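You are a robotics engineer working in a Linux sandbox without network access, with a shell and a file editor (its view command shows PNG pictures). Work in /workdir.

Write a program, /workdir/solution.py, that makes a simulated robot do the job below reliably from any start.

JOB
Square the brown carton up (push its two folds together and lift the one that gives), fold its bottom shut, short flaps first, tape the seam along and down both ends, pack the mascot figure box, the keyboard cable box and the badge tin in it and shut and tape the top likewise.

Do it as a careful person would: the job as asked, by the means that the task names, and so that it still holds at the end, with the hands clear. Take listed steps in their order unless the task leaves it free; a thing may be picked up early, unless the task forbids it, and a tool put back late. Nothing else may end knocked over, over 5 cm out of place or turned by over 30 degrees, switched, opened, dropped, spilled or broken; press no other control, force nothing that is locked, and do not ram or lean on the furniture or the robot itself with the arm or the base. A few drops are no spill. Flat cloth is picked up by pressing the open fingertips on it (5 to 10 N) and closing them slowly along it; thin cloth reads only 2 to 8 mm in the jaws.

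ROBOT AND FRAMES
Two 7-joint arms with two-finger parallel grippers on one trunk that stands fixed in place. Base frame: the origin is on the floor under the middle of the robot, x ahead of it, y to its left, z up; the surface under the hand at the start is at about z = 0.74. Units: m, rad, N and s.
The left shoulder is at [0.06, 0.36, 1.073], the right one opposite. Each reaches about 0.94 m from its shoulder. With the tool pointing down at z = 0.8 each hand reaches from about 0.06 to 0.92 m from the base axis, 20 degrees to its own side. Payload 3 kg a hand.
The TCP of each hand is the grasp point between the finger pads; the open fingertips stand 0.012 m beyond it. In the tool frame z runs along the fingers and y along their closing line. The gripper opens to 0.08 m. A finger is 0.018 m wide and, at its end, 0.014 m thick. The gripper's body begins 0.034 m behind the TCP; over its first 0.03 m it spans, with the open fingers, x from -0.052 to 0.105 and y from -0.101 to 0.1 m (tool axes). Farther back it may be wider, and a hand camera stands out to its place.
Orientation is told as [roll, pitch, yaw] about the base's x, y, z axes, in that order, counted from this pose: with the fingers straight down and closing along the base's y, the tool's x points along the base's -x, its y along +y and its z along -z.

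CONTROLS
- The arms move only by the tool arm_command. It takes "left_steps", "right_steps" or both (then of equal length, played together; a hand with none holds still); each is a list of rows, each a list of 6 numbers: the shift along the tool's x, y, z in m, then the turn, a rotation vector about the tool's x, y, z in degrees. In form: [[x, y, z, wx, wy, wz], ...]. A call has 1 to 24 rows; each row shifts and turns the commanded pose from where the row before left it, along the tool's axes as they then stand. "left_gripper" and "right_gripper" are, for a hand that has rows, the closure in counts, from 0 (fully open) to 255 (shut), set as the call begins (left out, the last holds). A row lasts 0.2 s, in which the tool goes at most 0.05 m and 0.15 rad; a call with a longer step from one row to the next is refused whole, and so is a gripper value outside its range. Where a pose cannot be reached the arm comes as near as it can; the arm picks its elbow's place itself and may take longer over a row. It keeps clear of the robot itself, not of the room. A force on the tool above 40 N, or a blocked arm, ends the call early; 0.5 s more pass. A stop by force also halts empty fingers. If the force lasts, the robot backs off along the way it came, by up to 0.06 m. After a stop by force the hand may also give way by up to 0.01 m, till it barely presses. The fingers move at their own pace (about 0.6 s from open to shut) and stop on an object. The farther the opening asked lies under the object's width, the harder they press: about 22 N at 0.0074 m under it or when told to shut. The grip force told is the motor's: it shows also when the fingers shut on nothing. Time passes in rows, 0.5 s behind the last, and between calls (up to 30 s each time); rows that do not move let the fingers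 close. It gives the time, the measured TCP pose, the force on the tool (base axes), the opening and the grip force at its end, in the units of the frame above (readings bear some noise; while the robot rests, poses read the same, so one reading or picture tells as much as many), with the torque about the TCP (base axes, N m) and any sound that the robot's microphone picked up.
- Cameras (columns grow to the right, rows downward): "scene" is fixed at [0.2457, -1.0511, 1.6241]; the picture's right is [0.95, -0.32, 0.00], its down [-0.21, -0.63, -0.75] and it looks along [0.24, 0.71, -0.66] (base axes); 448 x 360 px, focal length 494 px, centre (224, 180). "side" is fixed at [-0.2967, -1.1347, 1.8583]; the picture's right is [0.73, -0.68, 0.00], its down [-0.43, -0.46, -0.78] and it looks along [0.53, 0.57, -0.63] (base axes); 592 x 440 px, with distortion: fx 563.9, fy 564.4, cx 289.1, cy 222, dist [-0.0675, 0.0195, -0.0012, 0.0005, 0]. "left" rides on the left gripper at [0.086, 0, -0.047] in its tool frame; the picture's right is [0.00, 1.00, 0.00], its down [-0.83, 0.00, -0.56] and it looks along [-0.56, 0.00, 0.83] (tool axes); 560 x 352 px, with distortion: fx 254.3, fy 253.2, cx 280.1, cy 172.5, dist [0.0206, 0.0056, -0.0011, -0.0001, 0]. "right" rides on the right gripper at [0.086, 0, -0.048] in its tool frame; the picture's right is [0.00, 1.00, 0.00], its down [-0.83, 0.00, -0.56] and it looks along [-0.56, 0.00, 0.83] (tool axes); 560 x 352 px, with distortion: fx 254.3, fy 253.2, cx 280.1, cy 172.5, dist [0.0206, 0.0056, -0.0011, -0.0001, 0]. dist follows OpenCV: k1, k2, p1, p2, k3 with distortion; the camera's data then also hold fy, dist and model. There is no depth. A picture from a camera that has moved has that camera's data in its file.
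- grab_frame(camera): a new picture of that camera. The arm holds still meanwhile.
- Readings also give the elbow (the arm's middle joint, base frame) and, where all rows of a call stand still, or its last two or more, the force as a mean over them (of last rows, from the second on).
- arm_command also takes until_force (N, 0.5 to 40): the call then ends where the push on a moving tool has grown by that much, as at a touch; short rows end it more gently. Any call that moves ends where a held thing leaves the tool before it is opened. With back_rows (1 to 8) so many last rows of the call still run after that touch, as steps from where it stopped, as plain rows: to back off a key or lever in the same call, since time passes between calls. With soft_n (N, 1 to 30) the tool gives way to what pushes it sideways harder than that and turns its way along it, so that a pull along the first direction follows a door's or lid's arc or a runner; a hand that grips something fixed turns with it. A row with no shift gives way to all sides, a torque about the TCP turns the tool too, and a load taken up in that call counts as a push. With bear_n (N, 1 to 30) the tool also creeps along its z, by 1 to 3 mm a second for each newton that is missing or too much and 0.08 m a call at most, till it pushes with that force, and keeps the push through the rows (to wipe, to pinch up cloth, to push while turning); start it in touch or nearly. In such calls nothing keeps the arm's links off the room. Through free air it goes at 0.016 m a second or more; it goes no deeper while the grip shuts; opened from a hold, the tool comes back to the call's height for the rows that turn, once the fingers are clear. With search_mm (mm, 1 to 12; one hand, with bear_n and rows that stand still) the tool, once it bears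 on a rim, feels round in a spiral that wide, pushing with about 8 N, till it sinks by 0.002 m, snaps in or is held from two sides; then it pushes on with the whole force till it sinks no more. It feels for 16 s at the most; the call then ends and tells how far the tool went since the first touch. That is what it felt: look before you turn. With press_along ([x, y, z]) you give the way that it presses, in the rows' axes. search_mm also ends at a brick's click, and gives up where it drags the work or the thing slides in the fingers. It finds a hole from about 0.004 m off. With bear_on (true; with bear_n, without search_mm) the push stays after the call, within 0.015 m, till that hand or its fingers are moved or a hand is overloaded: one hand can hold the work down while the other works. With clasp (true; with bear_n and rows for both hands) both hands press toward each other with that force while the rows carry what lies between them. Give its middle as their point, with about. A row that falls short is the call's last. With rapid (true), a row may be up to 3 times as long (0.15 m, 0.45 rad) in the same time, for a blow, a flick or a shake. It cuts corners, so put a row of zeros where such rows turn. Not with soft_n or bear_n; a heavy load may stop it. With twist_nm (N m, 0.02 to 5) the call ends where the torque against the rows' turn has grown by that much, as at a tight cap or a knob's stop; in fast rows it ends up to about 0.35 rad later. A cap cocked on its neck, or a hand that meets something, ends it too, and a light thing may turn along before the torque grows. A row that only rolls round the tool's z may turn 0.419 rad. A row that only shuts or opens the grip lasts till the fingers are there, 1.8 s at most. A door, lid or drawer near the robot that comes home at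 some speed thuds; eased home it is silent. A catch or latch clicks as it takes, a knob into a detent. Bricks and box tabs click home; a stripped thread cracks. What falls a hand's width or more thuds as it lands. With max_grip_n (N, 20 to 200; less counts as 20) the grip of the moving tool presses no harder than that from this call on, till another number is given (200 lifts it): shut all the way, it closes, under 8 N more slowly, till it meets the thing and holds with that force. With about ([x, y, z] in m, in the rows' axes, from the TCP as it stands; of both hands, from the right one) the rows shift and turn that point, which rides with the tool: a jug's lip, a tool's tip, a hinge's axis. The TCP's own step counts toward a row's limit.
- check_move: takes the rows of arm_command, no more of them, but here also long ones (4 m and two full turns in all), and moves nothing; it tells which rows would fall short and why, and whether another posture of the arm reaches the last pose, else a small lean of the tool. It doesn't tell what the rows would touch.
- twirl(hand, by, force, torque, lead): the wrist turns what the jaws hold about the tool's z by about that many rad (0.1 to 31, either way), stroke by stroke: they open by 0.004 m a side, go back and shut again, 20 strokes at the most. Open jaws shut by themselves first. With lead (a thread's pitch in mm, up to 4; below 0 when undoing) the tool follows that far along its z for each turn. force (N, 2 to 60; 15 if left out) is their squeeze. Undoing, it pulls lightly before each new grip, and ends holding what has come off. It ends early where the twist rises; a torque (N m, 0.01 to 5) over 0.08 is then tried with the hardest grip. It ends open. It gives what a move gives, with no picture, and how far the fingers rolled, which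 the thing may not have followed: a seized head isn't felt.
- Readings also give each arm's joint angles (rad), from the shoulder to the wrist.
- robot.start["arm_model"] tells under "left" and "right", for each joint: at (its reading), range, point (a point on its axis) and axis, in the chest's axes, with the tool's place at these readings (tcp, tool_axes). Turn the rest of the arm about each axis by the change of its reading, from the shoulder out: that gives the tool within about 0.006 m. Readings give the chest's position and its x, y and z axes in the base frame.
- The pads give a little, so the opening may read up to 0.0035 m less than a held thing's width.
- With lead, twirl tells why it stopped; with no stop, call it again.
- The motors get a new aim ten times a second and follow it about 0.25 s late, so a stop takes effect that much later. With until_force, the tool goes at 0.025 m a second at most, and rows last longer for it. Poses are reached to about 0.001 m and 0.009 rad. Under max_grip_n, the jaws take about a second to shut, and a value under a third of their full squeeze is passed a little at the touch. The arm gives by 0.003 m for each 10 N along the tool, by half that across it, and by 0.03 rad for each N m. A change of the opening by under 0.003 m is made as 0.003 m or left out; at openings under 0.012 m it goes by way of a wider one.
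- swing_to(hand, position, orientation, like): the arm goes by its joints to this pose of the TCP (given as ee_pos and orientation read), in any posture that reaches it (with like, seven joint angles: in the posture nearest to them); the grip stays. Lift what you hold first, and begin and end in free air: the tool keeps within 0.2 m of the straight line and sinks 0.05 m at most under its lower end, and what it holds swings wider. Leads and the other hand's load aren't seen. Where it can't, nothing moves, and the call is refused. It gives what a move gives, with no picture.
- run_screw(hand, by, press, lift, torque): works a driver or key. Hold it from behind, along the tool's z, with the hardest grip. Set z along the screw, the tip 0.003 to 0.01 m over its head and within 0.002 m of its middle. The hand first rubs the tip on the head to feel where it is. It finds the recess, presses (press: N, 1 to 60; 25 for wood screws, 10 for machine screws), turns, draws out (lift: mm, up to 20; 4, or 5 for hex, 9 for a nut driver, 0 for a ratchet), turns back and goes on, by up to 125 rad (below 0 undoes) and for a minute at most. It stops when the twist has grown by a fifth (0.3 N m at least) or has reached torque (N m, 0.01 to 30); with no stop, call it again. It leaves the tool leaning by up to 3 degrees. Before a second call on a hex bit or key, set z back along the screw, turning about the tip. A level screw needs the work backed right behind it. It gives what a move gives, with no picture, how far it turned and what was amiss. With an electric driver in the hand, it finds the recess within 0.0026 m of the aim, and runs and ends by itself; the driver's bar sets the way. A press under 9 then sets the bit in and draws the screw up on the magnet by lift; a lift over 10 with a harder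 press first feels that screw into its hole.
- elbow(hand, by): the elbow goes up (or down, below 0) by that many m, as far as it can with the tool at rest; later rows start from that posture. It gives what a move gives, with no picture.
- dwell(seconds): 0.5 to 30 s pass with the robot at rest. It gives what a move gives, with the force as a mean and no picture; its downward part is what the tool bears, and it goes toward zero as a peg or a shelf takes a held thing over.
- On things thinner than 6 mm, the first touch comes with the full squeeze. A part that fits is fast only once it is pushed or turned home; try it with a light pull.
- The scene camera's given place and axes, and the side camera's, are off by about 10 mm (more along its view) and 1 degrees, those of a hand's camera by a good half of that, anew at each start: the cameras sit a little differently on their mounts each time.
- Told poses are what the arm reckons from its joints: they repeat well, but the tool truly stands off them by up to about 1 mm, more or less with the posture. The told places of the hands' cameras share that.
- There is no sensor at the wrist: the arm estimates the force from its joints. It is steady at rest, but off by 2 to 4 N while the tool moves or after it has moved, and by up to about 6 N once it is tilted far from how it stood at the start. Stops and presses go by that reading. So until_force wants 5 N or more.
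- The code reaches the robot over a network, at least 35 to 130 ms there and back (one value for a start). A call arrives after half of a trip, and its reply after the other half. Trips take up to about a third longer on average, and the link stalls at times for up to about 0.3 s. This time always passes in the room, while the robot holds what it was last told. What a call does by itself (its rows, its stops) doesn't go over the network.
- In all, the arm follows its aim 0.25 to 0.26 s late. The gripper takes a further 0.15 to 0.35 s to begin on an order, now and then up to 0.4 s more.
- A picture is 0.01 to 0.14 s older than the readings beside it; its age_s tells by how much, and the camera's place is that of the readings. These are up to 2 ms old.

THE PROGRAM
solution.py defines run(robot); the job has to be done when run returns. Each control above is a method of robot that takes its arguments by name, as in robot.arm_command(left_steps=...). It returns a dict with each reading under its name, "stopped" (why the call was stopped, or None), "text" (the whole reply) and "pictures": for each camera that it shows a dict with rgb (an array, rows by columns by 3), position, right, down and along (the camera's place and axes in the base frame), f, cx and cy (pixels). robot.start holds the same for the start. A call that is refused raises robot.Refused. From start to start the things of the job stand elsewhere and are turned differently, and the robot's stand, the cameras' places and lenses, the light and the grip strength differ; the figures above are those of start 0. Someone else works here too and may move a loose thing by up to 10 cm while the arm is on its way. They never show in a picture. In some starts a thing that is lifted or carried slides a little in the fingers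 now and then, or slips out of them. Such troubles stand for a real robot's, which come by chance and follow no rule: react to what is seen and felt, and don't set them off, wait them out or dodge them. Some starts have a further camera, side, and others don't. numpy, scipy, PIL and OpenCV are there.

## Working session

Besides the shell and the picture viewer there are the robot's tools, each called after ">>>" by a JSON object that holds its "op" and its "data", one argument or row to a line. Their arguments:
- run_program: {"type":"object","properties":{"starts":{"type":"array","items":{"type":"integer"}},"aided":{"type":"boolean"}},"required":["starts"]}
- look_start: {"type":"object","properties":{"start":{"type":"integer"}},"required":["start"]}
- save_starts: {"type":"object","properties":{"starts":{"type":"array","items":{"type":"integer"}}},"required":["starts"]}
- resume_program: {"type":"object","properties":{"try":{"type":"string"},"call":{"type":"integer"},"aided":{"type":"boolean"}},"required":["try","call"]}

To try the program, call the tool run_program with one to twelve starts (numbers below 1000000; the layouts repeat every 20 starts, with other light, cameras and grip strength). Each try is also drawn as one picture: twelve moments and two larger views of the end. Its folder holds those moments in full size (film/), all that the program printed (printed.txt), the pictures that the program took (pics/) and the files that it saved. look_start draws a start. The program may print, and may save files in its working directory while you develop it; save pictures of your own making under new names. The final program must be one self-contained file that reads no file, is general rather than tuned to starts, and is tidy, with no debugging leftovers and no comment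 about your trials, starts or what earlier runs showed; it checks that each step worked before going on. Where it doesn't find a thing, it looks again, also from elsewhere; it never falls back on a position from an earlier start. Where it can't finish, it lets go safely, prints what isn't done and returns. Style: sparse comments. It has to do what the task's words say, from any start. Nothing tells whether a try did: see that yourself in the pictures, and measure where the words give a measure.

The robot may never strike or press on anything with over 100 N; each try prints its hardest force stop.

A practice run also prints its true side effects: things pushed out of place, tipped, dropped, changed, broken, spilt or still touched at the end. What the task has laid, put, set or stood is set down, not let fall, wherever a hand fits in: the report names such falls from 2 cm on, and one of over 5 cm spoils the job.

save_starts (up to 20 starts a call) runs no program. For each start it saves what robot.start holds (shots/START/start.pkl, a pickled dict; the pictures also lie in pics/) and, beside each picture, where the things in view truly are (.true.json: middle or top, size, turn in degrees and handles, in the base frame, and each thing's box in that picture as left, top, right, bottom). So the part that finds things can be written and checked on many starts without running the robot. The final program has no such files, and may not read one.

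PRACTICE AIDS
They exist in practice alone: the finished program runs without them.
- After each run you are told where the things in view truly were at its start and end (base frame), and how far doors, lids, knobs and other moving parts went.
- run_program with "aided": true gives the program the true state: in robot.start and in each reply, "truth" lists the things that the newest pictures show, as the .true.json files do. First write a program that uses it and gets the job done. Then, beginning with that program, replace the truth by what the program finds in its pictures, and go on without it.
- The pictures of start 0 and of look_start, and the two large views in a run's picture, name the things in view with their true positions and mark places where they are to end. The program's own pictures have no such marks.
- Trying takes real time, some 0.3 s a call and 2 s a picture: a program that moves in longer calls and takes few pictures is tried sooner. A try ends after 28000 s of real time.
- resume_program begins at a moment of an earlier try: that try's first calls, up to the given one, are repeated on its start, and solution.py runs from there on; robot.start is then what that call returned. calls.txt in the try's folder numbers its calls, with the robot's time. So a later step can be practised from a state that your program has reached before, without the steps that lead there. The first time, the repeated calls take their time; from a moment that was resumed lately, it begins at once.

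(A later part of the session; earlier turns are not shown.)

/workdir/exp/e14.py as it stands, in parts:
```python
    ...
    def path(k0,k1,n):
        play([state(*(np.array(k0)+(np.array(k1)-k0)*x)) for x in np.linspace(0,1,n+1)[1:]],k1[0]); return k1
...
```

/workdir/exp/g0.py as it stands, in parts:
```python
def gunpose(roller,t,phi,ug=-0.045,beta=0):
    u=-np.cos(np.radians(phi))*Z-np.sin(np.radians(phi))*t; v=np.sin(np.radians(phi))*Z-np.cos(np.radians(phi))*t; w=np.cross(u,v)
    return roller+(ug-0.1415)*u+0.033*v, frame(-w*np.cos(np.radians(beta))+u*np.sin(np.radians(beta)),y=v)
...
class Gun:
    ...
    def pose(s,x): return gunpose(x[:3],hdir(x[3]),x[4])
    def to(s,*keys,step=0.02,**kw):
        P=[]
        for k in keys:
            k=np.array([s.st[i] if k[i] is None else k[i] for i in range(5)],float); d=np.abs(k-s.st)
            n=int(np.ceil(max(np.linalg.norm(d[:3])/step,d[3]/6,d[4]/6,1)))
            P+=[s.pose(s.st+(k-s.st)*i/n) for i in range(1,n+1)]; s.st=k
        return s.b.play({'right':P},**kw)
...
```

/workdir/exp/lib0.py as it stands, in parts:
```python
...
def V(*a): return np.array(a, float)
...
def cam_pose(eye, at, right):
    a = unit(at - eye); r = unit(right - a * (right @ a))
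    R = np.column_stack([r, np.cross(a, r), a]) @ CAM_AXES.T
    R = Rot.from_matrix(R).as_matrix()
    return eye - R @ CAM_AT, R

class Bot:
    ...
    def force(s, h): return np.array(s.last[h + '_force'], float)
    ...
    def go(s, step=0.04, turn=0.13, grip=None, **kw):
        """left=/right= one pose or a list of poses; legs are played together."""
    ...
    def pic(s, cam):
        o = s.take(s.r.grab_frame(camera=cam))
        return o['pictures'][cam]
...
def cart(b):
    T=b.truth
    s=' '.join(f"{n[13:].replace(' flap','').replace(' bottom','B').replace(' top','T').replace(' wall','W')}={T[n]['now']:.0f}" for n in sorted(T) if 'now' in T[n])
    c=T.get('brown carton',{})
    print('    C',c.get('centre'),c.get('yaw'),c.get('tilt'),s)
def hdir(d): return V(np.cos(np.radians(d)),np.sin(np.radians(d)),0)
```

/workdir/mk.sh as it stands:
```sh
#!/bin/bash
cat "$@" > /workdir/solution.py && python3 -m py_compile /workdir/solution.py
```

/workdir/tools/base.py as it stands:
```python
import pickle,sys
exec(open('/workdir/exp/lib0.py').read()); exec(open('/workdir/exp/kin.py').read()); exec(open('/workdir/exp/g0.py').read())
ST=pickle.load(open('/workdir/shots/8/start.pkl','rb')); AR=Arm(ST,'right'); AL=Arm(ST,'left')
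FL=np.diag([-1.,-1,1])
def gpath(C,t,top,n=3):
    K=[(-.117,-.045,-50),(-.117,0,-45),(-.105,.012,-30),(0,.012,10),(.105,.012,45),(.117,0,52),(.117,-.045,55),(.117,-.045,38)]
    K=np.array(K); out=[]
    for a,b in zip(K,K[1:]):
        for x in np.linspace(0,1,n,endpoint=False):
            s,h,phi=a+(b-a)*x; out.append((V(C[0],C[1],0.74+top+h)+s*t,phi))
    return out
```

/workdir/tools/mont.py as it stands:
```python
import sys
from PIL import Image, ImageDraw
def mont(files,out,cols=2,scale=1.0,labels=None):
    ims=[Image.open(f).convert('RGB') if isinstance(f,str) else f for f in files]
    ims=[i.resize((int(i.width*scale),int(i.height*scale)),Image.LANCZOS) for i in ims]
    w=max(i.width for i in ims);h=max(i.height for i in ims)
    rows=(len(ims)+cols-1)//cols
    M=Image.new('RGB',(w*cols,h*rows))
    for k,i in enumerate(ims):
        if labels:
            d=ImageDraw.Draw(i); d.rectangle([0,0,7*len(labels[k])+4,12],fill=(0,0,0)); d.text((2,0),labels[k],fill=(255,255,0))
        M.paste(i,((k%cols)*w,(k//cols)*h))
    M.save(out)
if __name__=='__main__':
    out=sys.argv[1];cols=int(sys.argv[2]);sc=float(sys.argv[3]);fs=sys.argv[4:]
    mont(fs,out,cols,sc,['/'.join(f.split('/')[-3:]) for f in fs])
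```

>>> {"op": "resume_program", "data": {
  "try": "029_start8",
  "call": 116,
  "aided": true
}}

```text
start 8: the program ran to its end; ended at 187 s after 16 calls; force stops 0; side effects: prize carton back bottom is still touched; prize carton front bottom is still touched; prize tape gun is still touched; picture: runs/030_start8/film.png
truly, at the start (base frame, m): mascot figure box middle [0.667, 0.139, 0.767], turned -80.0 degrees; brown carton inside top [0.367, -0.13, 0.818], turned -76.0 degrees; keyboard cable box middle [0.573, 0.13, 0.762], turned -84.0 degrees; badge tin middle [0.478, 0.12, 0.761], turned -84.0 degrees; prize board middle [0.573, 0.13, 0.743], turned -84.0 degrees; brown carton back top flap middle [0.533, -0.243, 0.751], turned to 0.0 degrees (shut 90.0, open 0.0); brown carton back wall middle [0.447, -0.264, 0.751], turned to 178.0 degrees (shut 90.0, open 0.0); brown carton left top flap middle [0.485, -0.069, 0.748], turned to 0.0 degrees (shut 90.0, open 0.0); purple lead middle [0.605, 0.345, 0.743]; brown carton front top flap middle [0.496, -0.097, 0.742], turned to 0.0 degrees (shut 90.0, open 0.0); brown carton back bottom flap middle [0.361, -0.286, 0.751], turned to 0.0 degrees (shut 90.0, open 0.0); brown carton right bottom flap middle [0.372, -0.314, 0.744], turned to -0.0 degrees (shut 90.0, open 0.0); brown carton left wall middle [0.403, -0.09, 0.748], turned to 2.0 degrees (shut 90.0, open 0.0); blue lead middle [0.684, 0.345, 0.743]; red tape gun middle [0.513, -0.494, 0.769], turned 0.0 degrees; carton leaflet middle [0.805, -0.258, 0.873], turned -87.0 degrees
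truly, at the end (base frame, m): brown carton middle [0.342, -0.121, 0.866], turned -110.0 degrees; mascot figure box middle [0.667, 0.139, 0.767], turned -80.0 degrees; brown carton inside top [0.414, -0.147, 0.911], turned -110.0 degrees; keyboard cable box middle [0.573, 0.13, 0.762], turned -84.0 degrees; brown carton front bottom flap middle [0.378, -0.134, 0.917], turned to 90.3 degrees (shut 90.0, open 0.0); brown carton back bottom flap middle [0.45, -0.163, 0.917], turned to 90.3 degrees (shut 90.0, open 0.0); brown carton left bottom flap middle [0.437, -0.084, 0.913], turned to 90.0 degrees (shut 90.0, open 0.0); red tape gun middle [0.391, -0.376, 1.069], turned 71.0 degrees; brown carton right bottom flap middle [0.391, -0.213, 0.913], turned to 90.0 degrees (shut 90.0, open 0.0); brown carton back wall middle [0.486, -0.176, 0.866], turned to 91.1 degrees (shut 90.0, open 0.0); brown carton left wall middle [0.45, -0.048, 0.866], turned to 88.9 degrees (shut 90.0, open 0.0); brown carton right wall middle [0.378, -0.249, 0.866], turned to 88.9 degrees (shut 90.0, open 0.0); brown carton front top flap middle [0.343, -0.121, 0.778], turned to 1.3 degrees (shut 90.0, open 0.0); brown carton right top flap middle [0.378, -0.249, 0.781], turned to -0.0 degrees (shut 90.0, open 0.0); prize board middle [0.573, 0.13, 0.743], turned -84.0 degrees; carton leaflet middle [0.805, -0.258, 0.873], turned -87.0 degrees
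truly, parts that move: brown carton back top flap turns from 90 (shut) to 0 (open) degrees: 0 at the start, 0 to 0 on the way, 0 at the end; brown carton back wall turns from 90 (shut) to 0 (open) degrees: 178 at the start, 91.1 to 178 on the way, 91.1 at the end; brown carton left top flap turns from 90 (shut) to 0 (open) degrees: 0 at the start, 0 to 0 on the way, 0 at the end; brown carton front top flap turns from 90 (shut) to 0 (open) degrees: 0 at the start, 0 to 1.6 on the way, 1.3 at the end; brown carton back bottom flap turns from 90 (shut) to 0 (open) degrees: 0 at the start, 0 to 90.3 on the way, 90.3 at the end; brown carton right bottom flap turns from 90 (shut) to 0 (open) degrees: -0 at the start, -0 to 90 on the way, 90 at the end; brown carton left wall turns from 90 (shut) to 0 (open) degrees: 2 at the start, 2 to 88.9 on the way, 88.9 at the end; brown carton front bottom flap turns from 90 (shut) to 0 (open) degrees: 90.3 at the start, 90.3 to 90.3 on the way, 90.3 at the end
edge [-1.7 -1.1 -0.3] [1.8 1.8 1.7] 
    C [0.342, -0.121, 0.866] -110.0 90 backB=90 backW=91 frontB=90 frontT=2 leftB=90 leftW=89 rightB=90 rightT=-0 rightW=89
hold [-2.7 -0.3 13.4] [0.  1.7 1.8] 
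    C [0.342, -0.121, 0.866] -110.0 90 backB=90 backW=91 frontB=90 frontT=1 leftB=90 leftW=89 rightB=90 rightT=-0 rightW=89
corner [-2.3 -0.8 14.3] [ 0.2  1.6 -3.4] 
    C [0.342, -0.121, 0.866] -110.0 90 backB=90 backW=91 frontB=90 frontT=1 leftB=90 leftW=89 rightB=90 rightT=-0 rightW=89
down [-1.7 -1.1 14.1] [ 1.2  0.9 -1.2] 
    C [0.342, -0.121, 0.866] -110.0 90 backB=90 backW=91 frontB=90 frontT=1 leftB=90 leftW=89 rightB=90 rightT=-0 rightW=89
    gun in tool: centre [-44.  17.  -2.] handle [50.  0. -2.] yaw 71.0 tilt 90 w 0.0218 G 38.1 M [-0.97 -0.22  0.42]
40 [-2.  -1.9 14.3] [-3.1 -2.1 -3.9] 
    C [0.342, -0.121, 0.866] -110.0 90 backB=90 backW=91 frontB=90 frontT=1 leftB=90 leftW=89 rightB=90 rightT=-0 rightW=89
.3961, 1.353]
right joints allow a turn about the tool's z of: [2.618, -4.538]
chest position: [0.0001, -0.0, 1.0729]
chest axes: [[1.0, 0.0, 0.0], [0.0, 1.0, 0.0002], [0.0, -0.0002, 1.0]]
heard: snap
28 [-1.8 -1.1 14.2] [-2.9 -5.9  0.5] 
    C [0.342, -0.121, 0.866] -110.0 90 backB=90 backW=91 frontB=90 frontT=1 leftB=90 leftW=89 rightB=90 rightT=-0 rightW=89
, -0.385, 1.3559]
right joints allow a turn about the tool's z of: [2.443, -3.491]
chest position: [-0.0003, -0.0, 1.0729]
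chest axes: [[1.0, 0.0, 0.0004], [0.0, 1.0, 0.0002], [-0.0004, -0.0002, 1.0]]
off [-2.3 -1.3 14.2] [ 1.9  2.8 -3.5] 
    C [0.342, -0.121, 0.866] -110.0 90 backB=90 backW=91 frontB=90 frontT=1 leftB=90 leftW=89 rightB=90 rightT=-0 rightW=89
: [0.2179, -0.391, 1.357]
right joints allow a turn about the tool's z of: [2.443, -3.491]
chest position: [-0.0, 0.0002, 1.0729]
chest axes: [[1.0, 0.0, 0.0001], [0.0, 1.0, 0.0], [-0.0001, 0.0, 1.0]]
away [-2.5 -1.3 14.3] [-0.3  3.  -3.9] 
    C [0.342, -0.121, 0.866] -110.0 90 backB=90 backW=91 frontB=90 frontT=1 leftB=90 leftW=89 rightB=90 rightT=-0 rightW=89
    gun in tool: centre [-43.  17.  -3.] handle [50. -0. -2.] yaw 71.0 tilt 90 w 0.0218 G 38.1 M [-0.83  0.09  0.26]
```

```bash
cd /workdir; python3 - <<'E'
import sys,glob; sys.path.insert(0,'tools')
from PIL import Image
from mont import mont
fs=sorted(glob.glob('runs/030_start8/pics/*scene.png'))[-7:]
del fs[5]
ims=[Image.open(f).convert('RGB').crop((100,60,340,300)).resize((520,520),Image.LANCZOS) for f in fs]
mont(ims,'v/a.png',3,1,[f[-13:] for f in fs])
E
```

```text
(no output)
```

View /workdir/v/a.png

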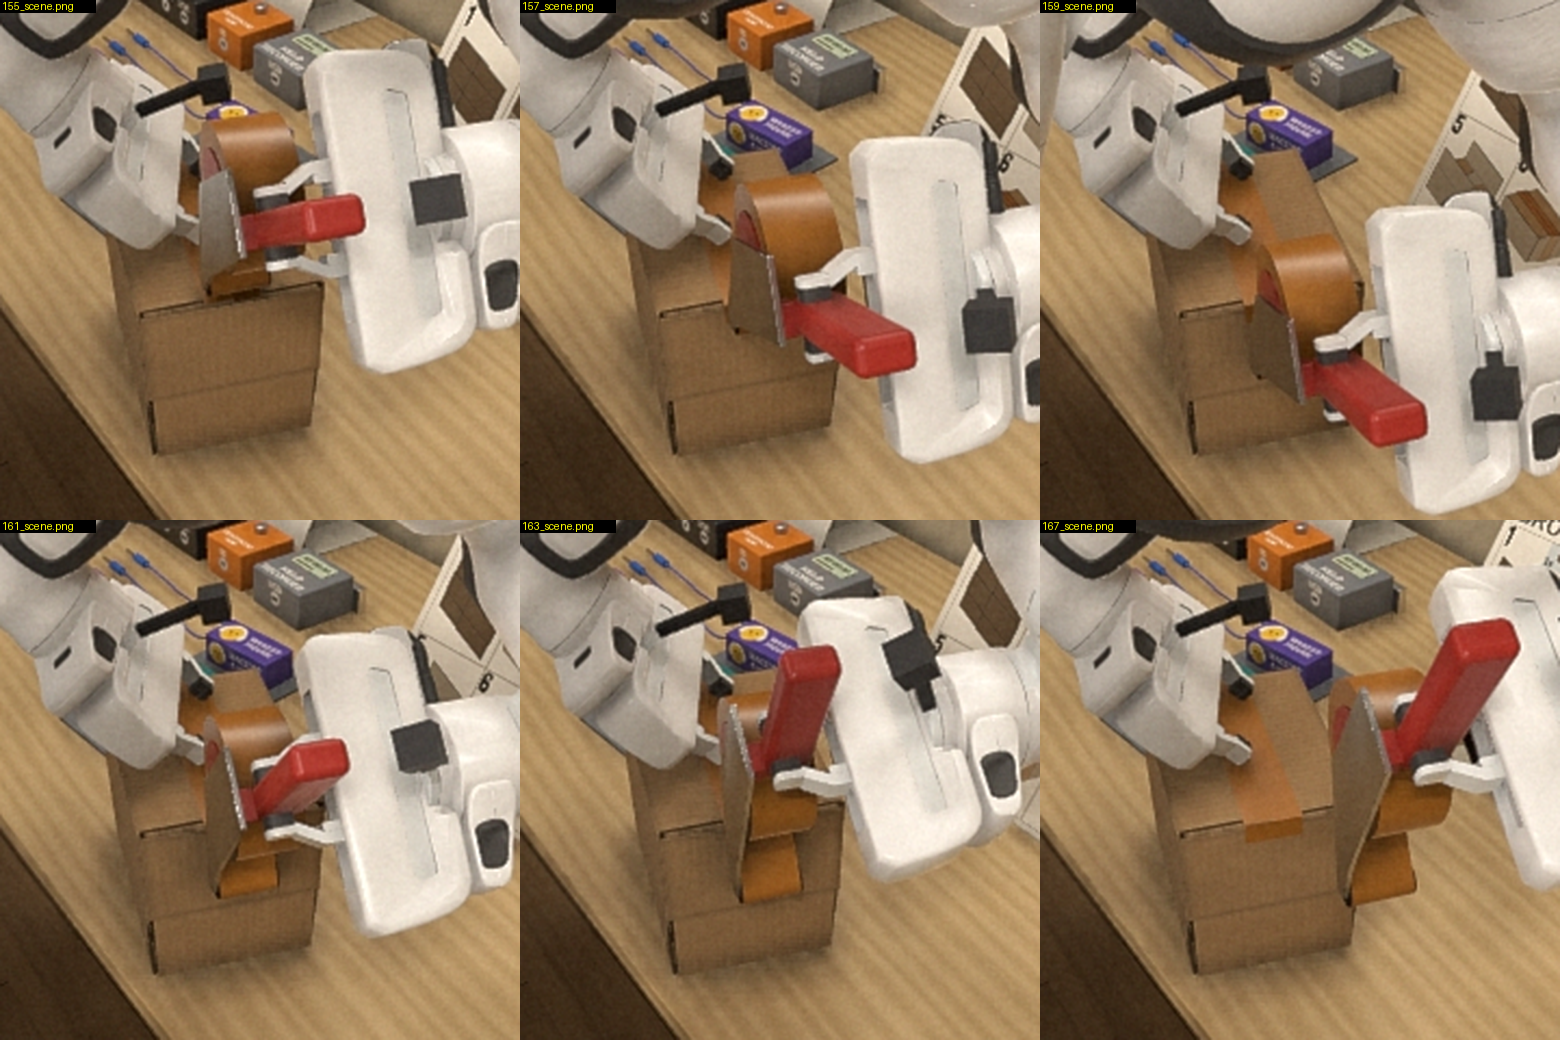

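```bash
cd /workdir
cat > exp/e21.py <<'E'
def run(robot):
    b = Bot(robot)
    C=V(0.4165,-0.1495,0.919); psi=250; e=hdir(psi); n=np.cross(Z,e)
    at=lambda s,h,y=0:C+s*e+h*Z+y*n
    G=Gun(b,at(-.135,-.05),psi,-20); b.cmd['right']=G.pose(G.st)
    b.go(left=(b.cmd['left'][0]-.006*Z,None),step=.003)
    def rep(t):
        p,R=b.pose('right'); r=p+R@V(-0.1865,-0.033,0); print(t,((r-C)@e*1000).round(1),((r-C)[2]*1000).round(1),'Fe',(b.force('right')@e).round(1),b.force('right')[2],b.force('left'),b.last['text'].split('\n')[-1][:30]*('heard' in b.last['text']))
    G.to([*at(-.13,-.08),None,-20]); rep('free')
    G.to([*at(-.114,-.08),None,None],step=.003); rep('wall')
    G.to([*at(-.114,-.06),None,None],step=.006); rep('a')
    G.to([*at(-.114,-.06),None,-35],[*at(-.114,-.035),None,None],step=.006); rep('b')
    G.to([*at(-.114,-.035),None,-48],[*at(-.114,-.002),None,None],step=.006); rep('c'); cart(b)
    G.to(*[[*at(-.1085-.006*np.cos(x),-.002+.009*np.sin(x)),None,-48+15*x] for x in (.4,.8,1.2,1.57)],[*at(-.07,.007),None,-10],step=.006); rep('top')
    p=b.cmd['left'][0]
    b.go(left=[(p+.02*Z,None),(p+.03*Z-.13*n-.03*e,None)])
    b.go(left=cam_pose(at(-.24,.03,-.15),at(-.11,-.04),e-n)); b.pic('left')
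E
./mk.sh exp/lib0.py exp/g0.py exp/e21.py; python3 - <<'E'
exec(open('/workdir/tools/base.py').read())
p,R=gunpose(V(0,0,0),-Y,-20); print(R.T@(-p))
E
```

```text
[-0.1865 -0.033   0.    ]
```

>>> {"op": "resume_program", "data": {
  "try": "028_start8",
  "call": 100,
  "aided": true
}}

```text
start 8: the program ran to its end; ended at 171 s after 10 calls; force stops 0; side effects: prize tape gun is still touched; picture: runs/031_start8/film.png
truly, at the start (base frame, m): mascot figure box middle [0.667, 0.139, 0.767], turned -80.0 degrees; brown carton inside top [0.367, -0.13, 0.818], turned -76.0 degrees; keyboard cable box middle [0.573, 0.13, 0.762], turned -84.0 degrees; badge tin middle [0.478, 0.12, 0.761], turned -84.0 degrees; prize board middle [0.573, 0.13, 0.743], turned -84.0 degrees; brown carton back top flap middle [0.533, -0.243, 0.751], turned to 0.0 degrees (shut 90.0, open 0.0); brown carton back wall middle [0.447, -0.264, 0.751], turned to 178.0 degrees (shut 90.0, open 0.0); brown carton left top flap middle [0.485, -0.069, 0.748], turned to 0.0 degrees (shut 90.0, open 0.0); purple lead middle [0.605, 0.345, 0.743]; brown carton front top flap middle [0.496, -0.097, 0.742], turned to 0.0 degrees (shut 90.0, open 0.0); brown carton back bottom flap middle [0.361, -0.286, 0.751], turned to 0.0 degrees (shut 90.0, open 0.0); brown carton right bottom flap middle [0.372, -0.314, 0.744], turned to -0.0 degrees (shut 90.0, open 0.0); brown carton left wall middle [0.403, -0.09, 0.748], turned to 2.0 degrees (shut 90.0, open 0.0); blue lead middle [0.684, 0.345, 0.743]; red tape gun middle [0.513, -0.494, 0.769], turned 0.0 degrees; carton leaflet middle [0.805, -0.258, 0.873], turned -87.0 degrees
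truly, at the end (base frame, m): brown carton middle [0.344, -0.122, 0.866], turned -110.0 degrees; mascot figure box middle [0.667, 0.139, 0.767], turned -80.0 degrees; brown carton inside top [0.417, -0.148, 0.911], turned -110.0 degrees; keyboard cable box middle [0.573, 0.13, 0.762], turned -84.0 degrees; red tape gun middle [0.467, -0.014, 1.06], turned -110.0 degrees; brown carton left wall middle [0.453, -0.049, 0.866], turned to 88.9 degrees (shut 90.0, open 0.0); brown carton left top flap middle [0.453, -0.049, 0.781], turned to 0.0 degrees (shut 90.0, open 0.0); brown carton left bottom flap middle [0.439, -0.085, 0.913], turned to 90.0 degrees (shut 90.0, open 0.0); brown carton front bottom flap middle [0.38, -0.135, 0.917], turned to 90.3 degrees (shut 90.0, open 0.0); brown carton front top flap middle [0.345, -0.123, 0.778], turned to 1.4 degrees (shut 90.0, open 0.0); prize board middle [0.573, 0.13, 0.743], turned -84.0 degrees; brown carton back bottom flap middle [0.452, -0.164, 0.917], turned to 90.3 degrees (shut 90.0, open 0.0); brown carton back wall middle [0.488, -0.177, 0.866], turned to 91.1 degrees (shut 90.0, open 0.0); brown carton right bottom flap middle [0.393, -0.215, 0.913], turned to 90.0 degrees (shut 90.0, open 0.0); brown carton right wall middle [0.38, -0.25, 0.866], turned to 88.9 degrees (shut 90.0, open 0.0); brown carton right top flap middle [0.379, -0.25, 0.781], turned to -0.0 degrees (shut 90.0, open 0.0)
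truly, parts that move: brown carton back top flap turns from 90 (shut) to 0 (open) degrees: 0 at the start, 0 to 0 on the way, 0 at the end; brown carton back wall turns from 90 (shut) to 0 (open) degrees: 178 at the start, 91.1 to 178 on the way, 91.1 at the end; brown carton left top flap turns from 90 (shut) to 0 (open) degrees: 0 at the start, 0 to 0 on the way, 0 at the end; brown carton front top flap turns from 90 (shut) to 0 (open) degrees: 0 at the start, 0 to 1.4 on the way, 1.4 at the end; brown carton back bottom flap turns from 90 (shut) to 0 (open) degrees: 0 at the start, 0 to 90.3 on the way, 90.3 at the end; brown carton right bottom flap turns from 90 (shut) to 0 (open) degrees: -0 at the start, -0 to 90 on the way, 90 at the end; brown carton left wall turns from 90 (shut) to 0 (open) degrees: 2 at the start, 2 to 88.9 on the way, 88.9 at the end; brown carton front bottom flap turns from 90 (shut) to 0 (open) degrees: 90 at the start, 90 to 90.3 on the way, 90.3 at the end
free -130.0 -80.1 Fe -0.9 -3.3 [-0.6  0.3 19.9] 
wall -119.5 -81.7 Fe -5.5 -2.0 [-0.3 -0.3 20.2] 
a -119.3 -61.6 Fe -7.3 -4.2 [-0.5 -0.4 20.1] 
b -117.9 -37.1 Fe -6.1 -4.1 [-0.5 -0.3 20.1] 
c -117.3 -4.6 Fe -6.7 -4.5 [-1.3 -1.6 20.7] heard: rip
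    C [0.345, -0.123, 0.866] -110.0 90 backB=90 backW=91 frontB=90 frontT=1 leftB=90 leftW=89 rightB=90 rightT=-0 rightW=89
top -69.1 9.5 Fe -4.1 2.7 [-1.3 -1.8 20.3] heard: rip, rip
```

```bash
cd /workdir; python3 - <<'E'
import sys,glob; sys.path.insert(0,'tools')
from PIL import Image
f=sorted(glob.glob('runs/031_start8/pics/*left.png'))[-1]
Image.open(f).convert('RGB').resize((1120,704),Image.LANCZOS).save('v/a.png')
E
grep -rn "heard" runs/029_start8/*.txt runs/030_start8/*.txt runs/028_start8/*.txt | head; ls runs/031_start8
```

```text
runs/030_start8/printed.txt:16:heard: snap
calls.txt
film
film.png
pics
printed.txt
solution.py
truth.jsonl
```

View /workdir/v/a.png

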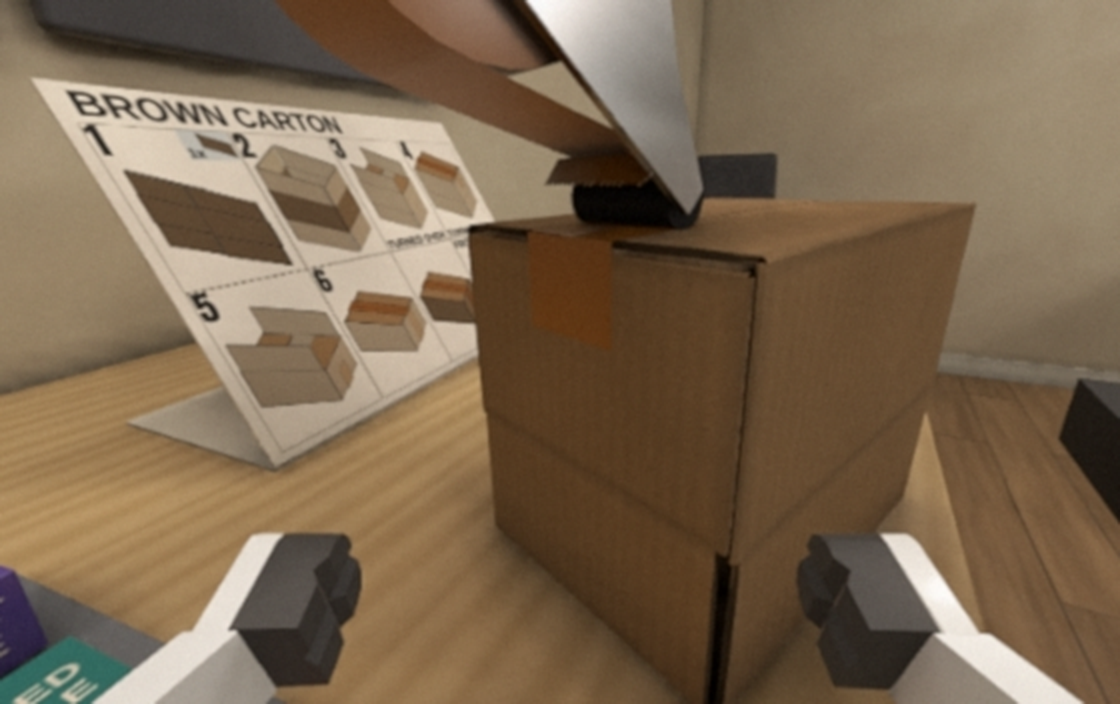

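```bash
cd /workdir; ls; ls exp tools
```

```text
__pycache__
exp
mk.sh
pics
runs
shots
solution.py
start0
tools
v
exp:
e1.py
e10.py
e11.py
e12.py
e13.py
e14.py
e15.py
e16.py
e17.py
e18.py
e19.py
e2.py
e20.py
e21.py
e3.py
e4.py
e5.py
e6.py
e7.py
e8.py
e9.py
g0.py
kin.py
lib0.py

tools:
ba0.py
base.py
geo.py
last.py
map.py
mont.py
reach.py
reach2.py
reach3.py
reach4.py
```

```bash
cd /workdir; cat exp/lib0.py; cat exp/g0.py
```

```text
import time
import numpy as np
import cv2
from scipy.spatial.transform import Rotation as Rot
np.set_printoptions(precision=4, suppress=True, linewidth=160)

R0 = np.diag([-1.0, 1.0, -1.0])
X, Y, Z = np.eye(3)
CAM_AT = np.array([0.086, 0, -0.0475])
CAM_AXES = np.array([[0, 1, 0], [-0.8264, 0, -0.563], [-0.563, 0, 0.8264]]).T

def V(*a): return np.array(a, float)
def unit(v): return np.asarray(v, float) / np.linalg.norm(v)
def rot(axis, deg): return Rot.from_rotvec(unit(axis) * np.radians(deg)).as_matrix()
def from_rpy(o): return Rot.from_euler('xyz', o).as_matrix() @ R0
def to_rpy(R): return Rot.from_matrix(R @ R0).as_euler('xyz')
def down(yaw=0): return rot(Z, yaw) @ R0
def frame(z, x=None, y=None):
    z = unit(z)
    if x is not None:
        x = unit(x - z * (x @ z)); return np.column_stack([x, np.cross(z, x), z])
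    y = unit(y - z * (y @ z)); return np.column_stack([np.cross(y, z), y, z])
def cam_pose(eye, at, right):
    a = unit(at - eye); r = unit(right - a * (right @ a))
    R = np.column_stack([r, np.cross(a, r), a]) @ CAM_AXES.T
    R = Rot.from_matrix(R).as_matrix()
    return eye - R @ CAM_AT, R

class Bot:
    def __init__(s, robot):
        s.r = robot; s.last = robot.start; s.cmd = {}
        s.truth = {}; s.log = open('truth.jsonl','w')
        s.take(robot.start)
        for h in ('left', 'right'): s.cmd[h] = s.pose(h)
    def take(s, o):
        if 'left_ee_pos' in o: s.last = o
        tr = o.get('truth')
        if tr:
            if isinstance(tr, dict): tr = tr.get('things', tr)
            for t in tr: s.truth[t['name']] = t
            import json; s.log.write(json.dumps({'t':o.get('t'),'things':tr})+'\n'); s.log.flush()
        return o
    def pose(s, h): return np.array(s.last[h + '_ee_pos'], float), from_rpy(s.last[h + '_orientation'])
    def force(s, h): return np.array(s.last[h + '_force'], float)
    def q(s, h): return np.array(s.last[h + '_joint angles'], float)
    def info(s, tag='', hands='lr', q=False):
        o = s.last
        print(f"[{tag}] t={o['t']:.1f}", (o.get('stopped') or '')[:110])
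        for h in ('left', 'right'):
            if h[0] in hands: print('   ', h[0], s.pose(h)[0], 'err', ((s.pose(h)[0] - s.cmd[h][0]) * 1000).round(1), 'F', s.force(h), *(('q', s.q(h).round(2)) if q else ()))
    def swing(s, h, p, R, like=None):
        kw = {} if like is None else {'like': [float(v) for v in like]}
        o = s.take(s.r.swing_to(hand=h, position=[float(v) for v in p], orientation=[float(v) for v in to_rpy(R)], **kw))
        s.cmd[h] = (np.array(p, float), R)
        return o
    def rows(s, h, poses):
        p0, Ra = s.cmd[h]; out = []
        for p, R in poses:
            out.append([float(v) for v in np.r_[Ra.T @ (p - p0), np.degrees(Rot.from_matrix(Ra.T @ R).as_rotvec())]])
            p0, Ra = p, R
        return out
    def play(s, paths, grip=None, **kw):
        n = max(len(v) for v in paths.values())
        paths = {h: list(v) + [v[-1]] * (n - len(v)) for h, v in paths.items()}
        fine = {h: [] for h in paths}; at = {h: s.cmd[h] for h in paths}
        for k in range(n):
            m = max(len(s.line(at[h], v[k], 0.046, 0.14)) for h, v in paths.items())
            for h, v in paths.items(): fine[h] += s.line(at[h], v[k], n=m); at[h] = v[k]
        paths = fine; n = max(len(v) for v in paths.values())
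        for i in range(0, n, 24):
            a = dict(kw)
            for h, v in paths.items():
                a[h + '_steps'] = s.rows(h, v[i:i + 24])
                if grip and h in grip and i == 0: a[h + '_gripper'] = int(grip[h])
            o = s.take(s.r.arm_command(**a))
            for h, v in paths.items(): s.cmd[h] = v[i:i + 24][-1]
            if o['stopped'] or 'bear_n' in kw or 'soft_n' in kw:
                for h in paths: s.cmd[h] = s.pose(h)
                if o['stopped']: break
        return o
    def line(s, a, b, step=0.04, turn=0.13, n=None):
        (p0, Ra), (p1, Rb) = a, b
        w = Rot.from_matrix(Ra.T @ Rb).as_rotvec()
        n = n or max(1, int(np.ceil(max(np.linalg.norm(p1 - p0) / step, np.linalg.norm(w) / turn))))
        return [(p0 + (p1 - p0) * k / n, Ra @ Rot.from_rotvec(w * k / n).as_matrix()) for k in range(1, n + 1)]
    def go(s, step=0.04, turn=0.13, grip=None, **kw):
        """left=/right= one pose or a list of poses; legs are played together."""
        goals = {h: kw.pop(h) for h in ('left', 'right') if h in kw}
        goals = {h: (g if isinstance(g, list) else [g]) for h, g in goals.items()}
        m = max(len(g) for g in goals.values())
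        at = {h: s.cmd[h] for h in goals}; paths = {h: [] for h in goals}
        for k in range(m):
            to = {}
            for h, g in goals.items():
                p, R = g[min(k, len(g) - 1)]
                to[h] = (at[h][0] if p is None else np.array(p, float), at[h][1] if R is None else R)
            n = max(len(s.line(at[h], to[h], step, turn)) for h in goals)
            for h in goals: paths[h] += s.line(at[h], to[h], n=n)
            at = to
        return s.play(paths, grip, **kw)
    def grip(s, n=1, **kw):
        g = {h: kw.pop(h) for h in ('left', 'right') if h in kw}
        return s.play({h: [s.cmd[h]] * n for h in g}, g, **kw)
    def pic(s, cam):
        o = s.take(s.r.grab_frame(camera=cam))
        return o['pictures'][cam]
    def show(s, *keys):
        for n, t in s.truth.items():
            if any(k in n for k in keys):
                print('   T', n, {k: t[k] for k in ('centre', 'yaw', 'tilt', 'now', 'handles', 'top', 'size') if k in t})

def cart(b):
    T=b.truth
    s=' '.join(f"{n[13:].replace(' flap','').replace(' bottom','B').replace(' top','T').replace(' wall','W')}={T[n]['now']:.0f}" for n in sorted(T) if 'now' in T[n])
    c=T.get('brown carton',{})
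    print('    C',c.get('centre'),c.get('yaw'),c.get('tilt'),s)
def hdir(d): return V(np.cos(np.radians(d)),np.sin(np.radians(d)),0)
def gunpose(roller,t,phi,ug=-0.045,beta=0):
    u=-np.cos(np.radians(phi))*Z-np.sin(np.radians(phi))*t; v=np.sin(np.radians(phi))*Z-np.cos(np.radians(phi))*t; w=np.cross(u,v)
    return roller+(ug-0.1415)*u+0.033*v, frame(-w*np.cos(np.radians(beta))+u*np.sin(np.radians(beta)),y=v)
def gun(b):
    g=b.truth['red tape gun']; p,R=b.pose('right')
    c=R.T@(V(*g['centre'])-p); h=R.T@(V(*g['handles'][0])-p)
    print('    gun in tool: centre',(c*1000).round(),'handle',(h*1000).round(),'yaw',g['yaw'],'tilt',g['tilt'],'w',b.last['right_width'],'G',b.last['right_grasp_force'],'M',V(*b.last['right_wrist_torque']))
    for n,t in b.truth.items():
        if 'tape' in n and n!='red tape gun': print('    ',t)
class Gun:
    def __init__(s,b,r,psi,phi): s.b=b; s.st=np.r_[r,psi,phi]
    def pose(s,x): return gunpose(x[:3],hdir(x[3]),x[4])
    def to(s,*keys,step=0.02,**kw):
        P=[]
        for k in keys:
            k=np.array([s.st[i] if k[i] is None else k[i] for i in range(5)],float); d=np.abs(k-s.st)
            n=int(np.ceil(max(np.linalg.norm(d[:3])/step,d[3]/6,d[4]/6,1)))
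            P+=[s.pose(s.st+(k-s.st)*i/n) for i in range(1,n+1)]; s.st=k
        return s.b.play({'right':P},**kw)
def lean(d,tau,cam=1):
    c,s=np.cos(np.radians(tau)),np.sin(np.radians(tau))
    return frame(-(c*Z+s*d),x=cam*(c*d-s*Z))
def touch(P,m,R):
    return P-R@V(-0.009*np.clip(8*(m@R[:,0]),-1,1),0,0.012),R
def say(b,tag): print(tag,b.force('left'),b.force('right'),(b.last['stopped'] or '')[:70]); cart(b)
```

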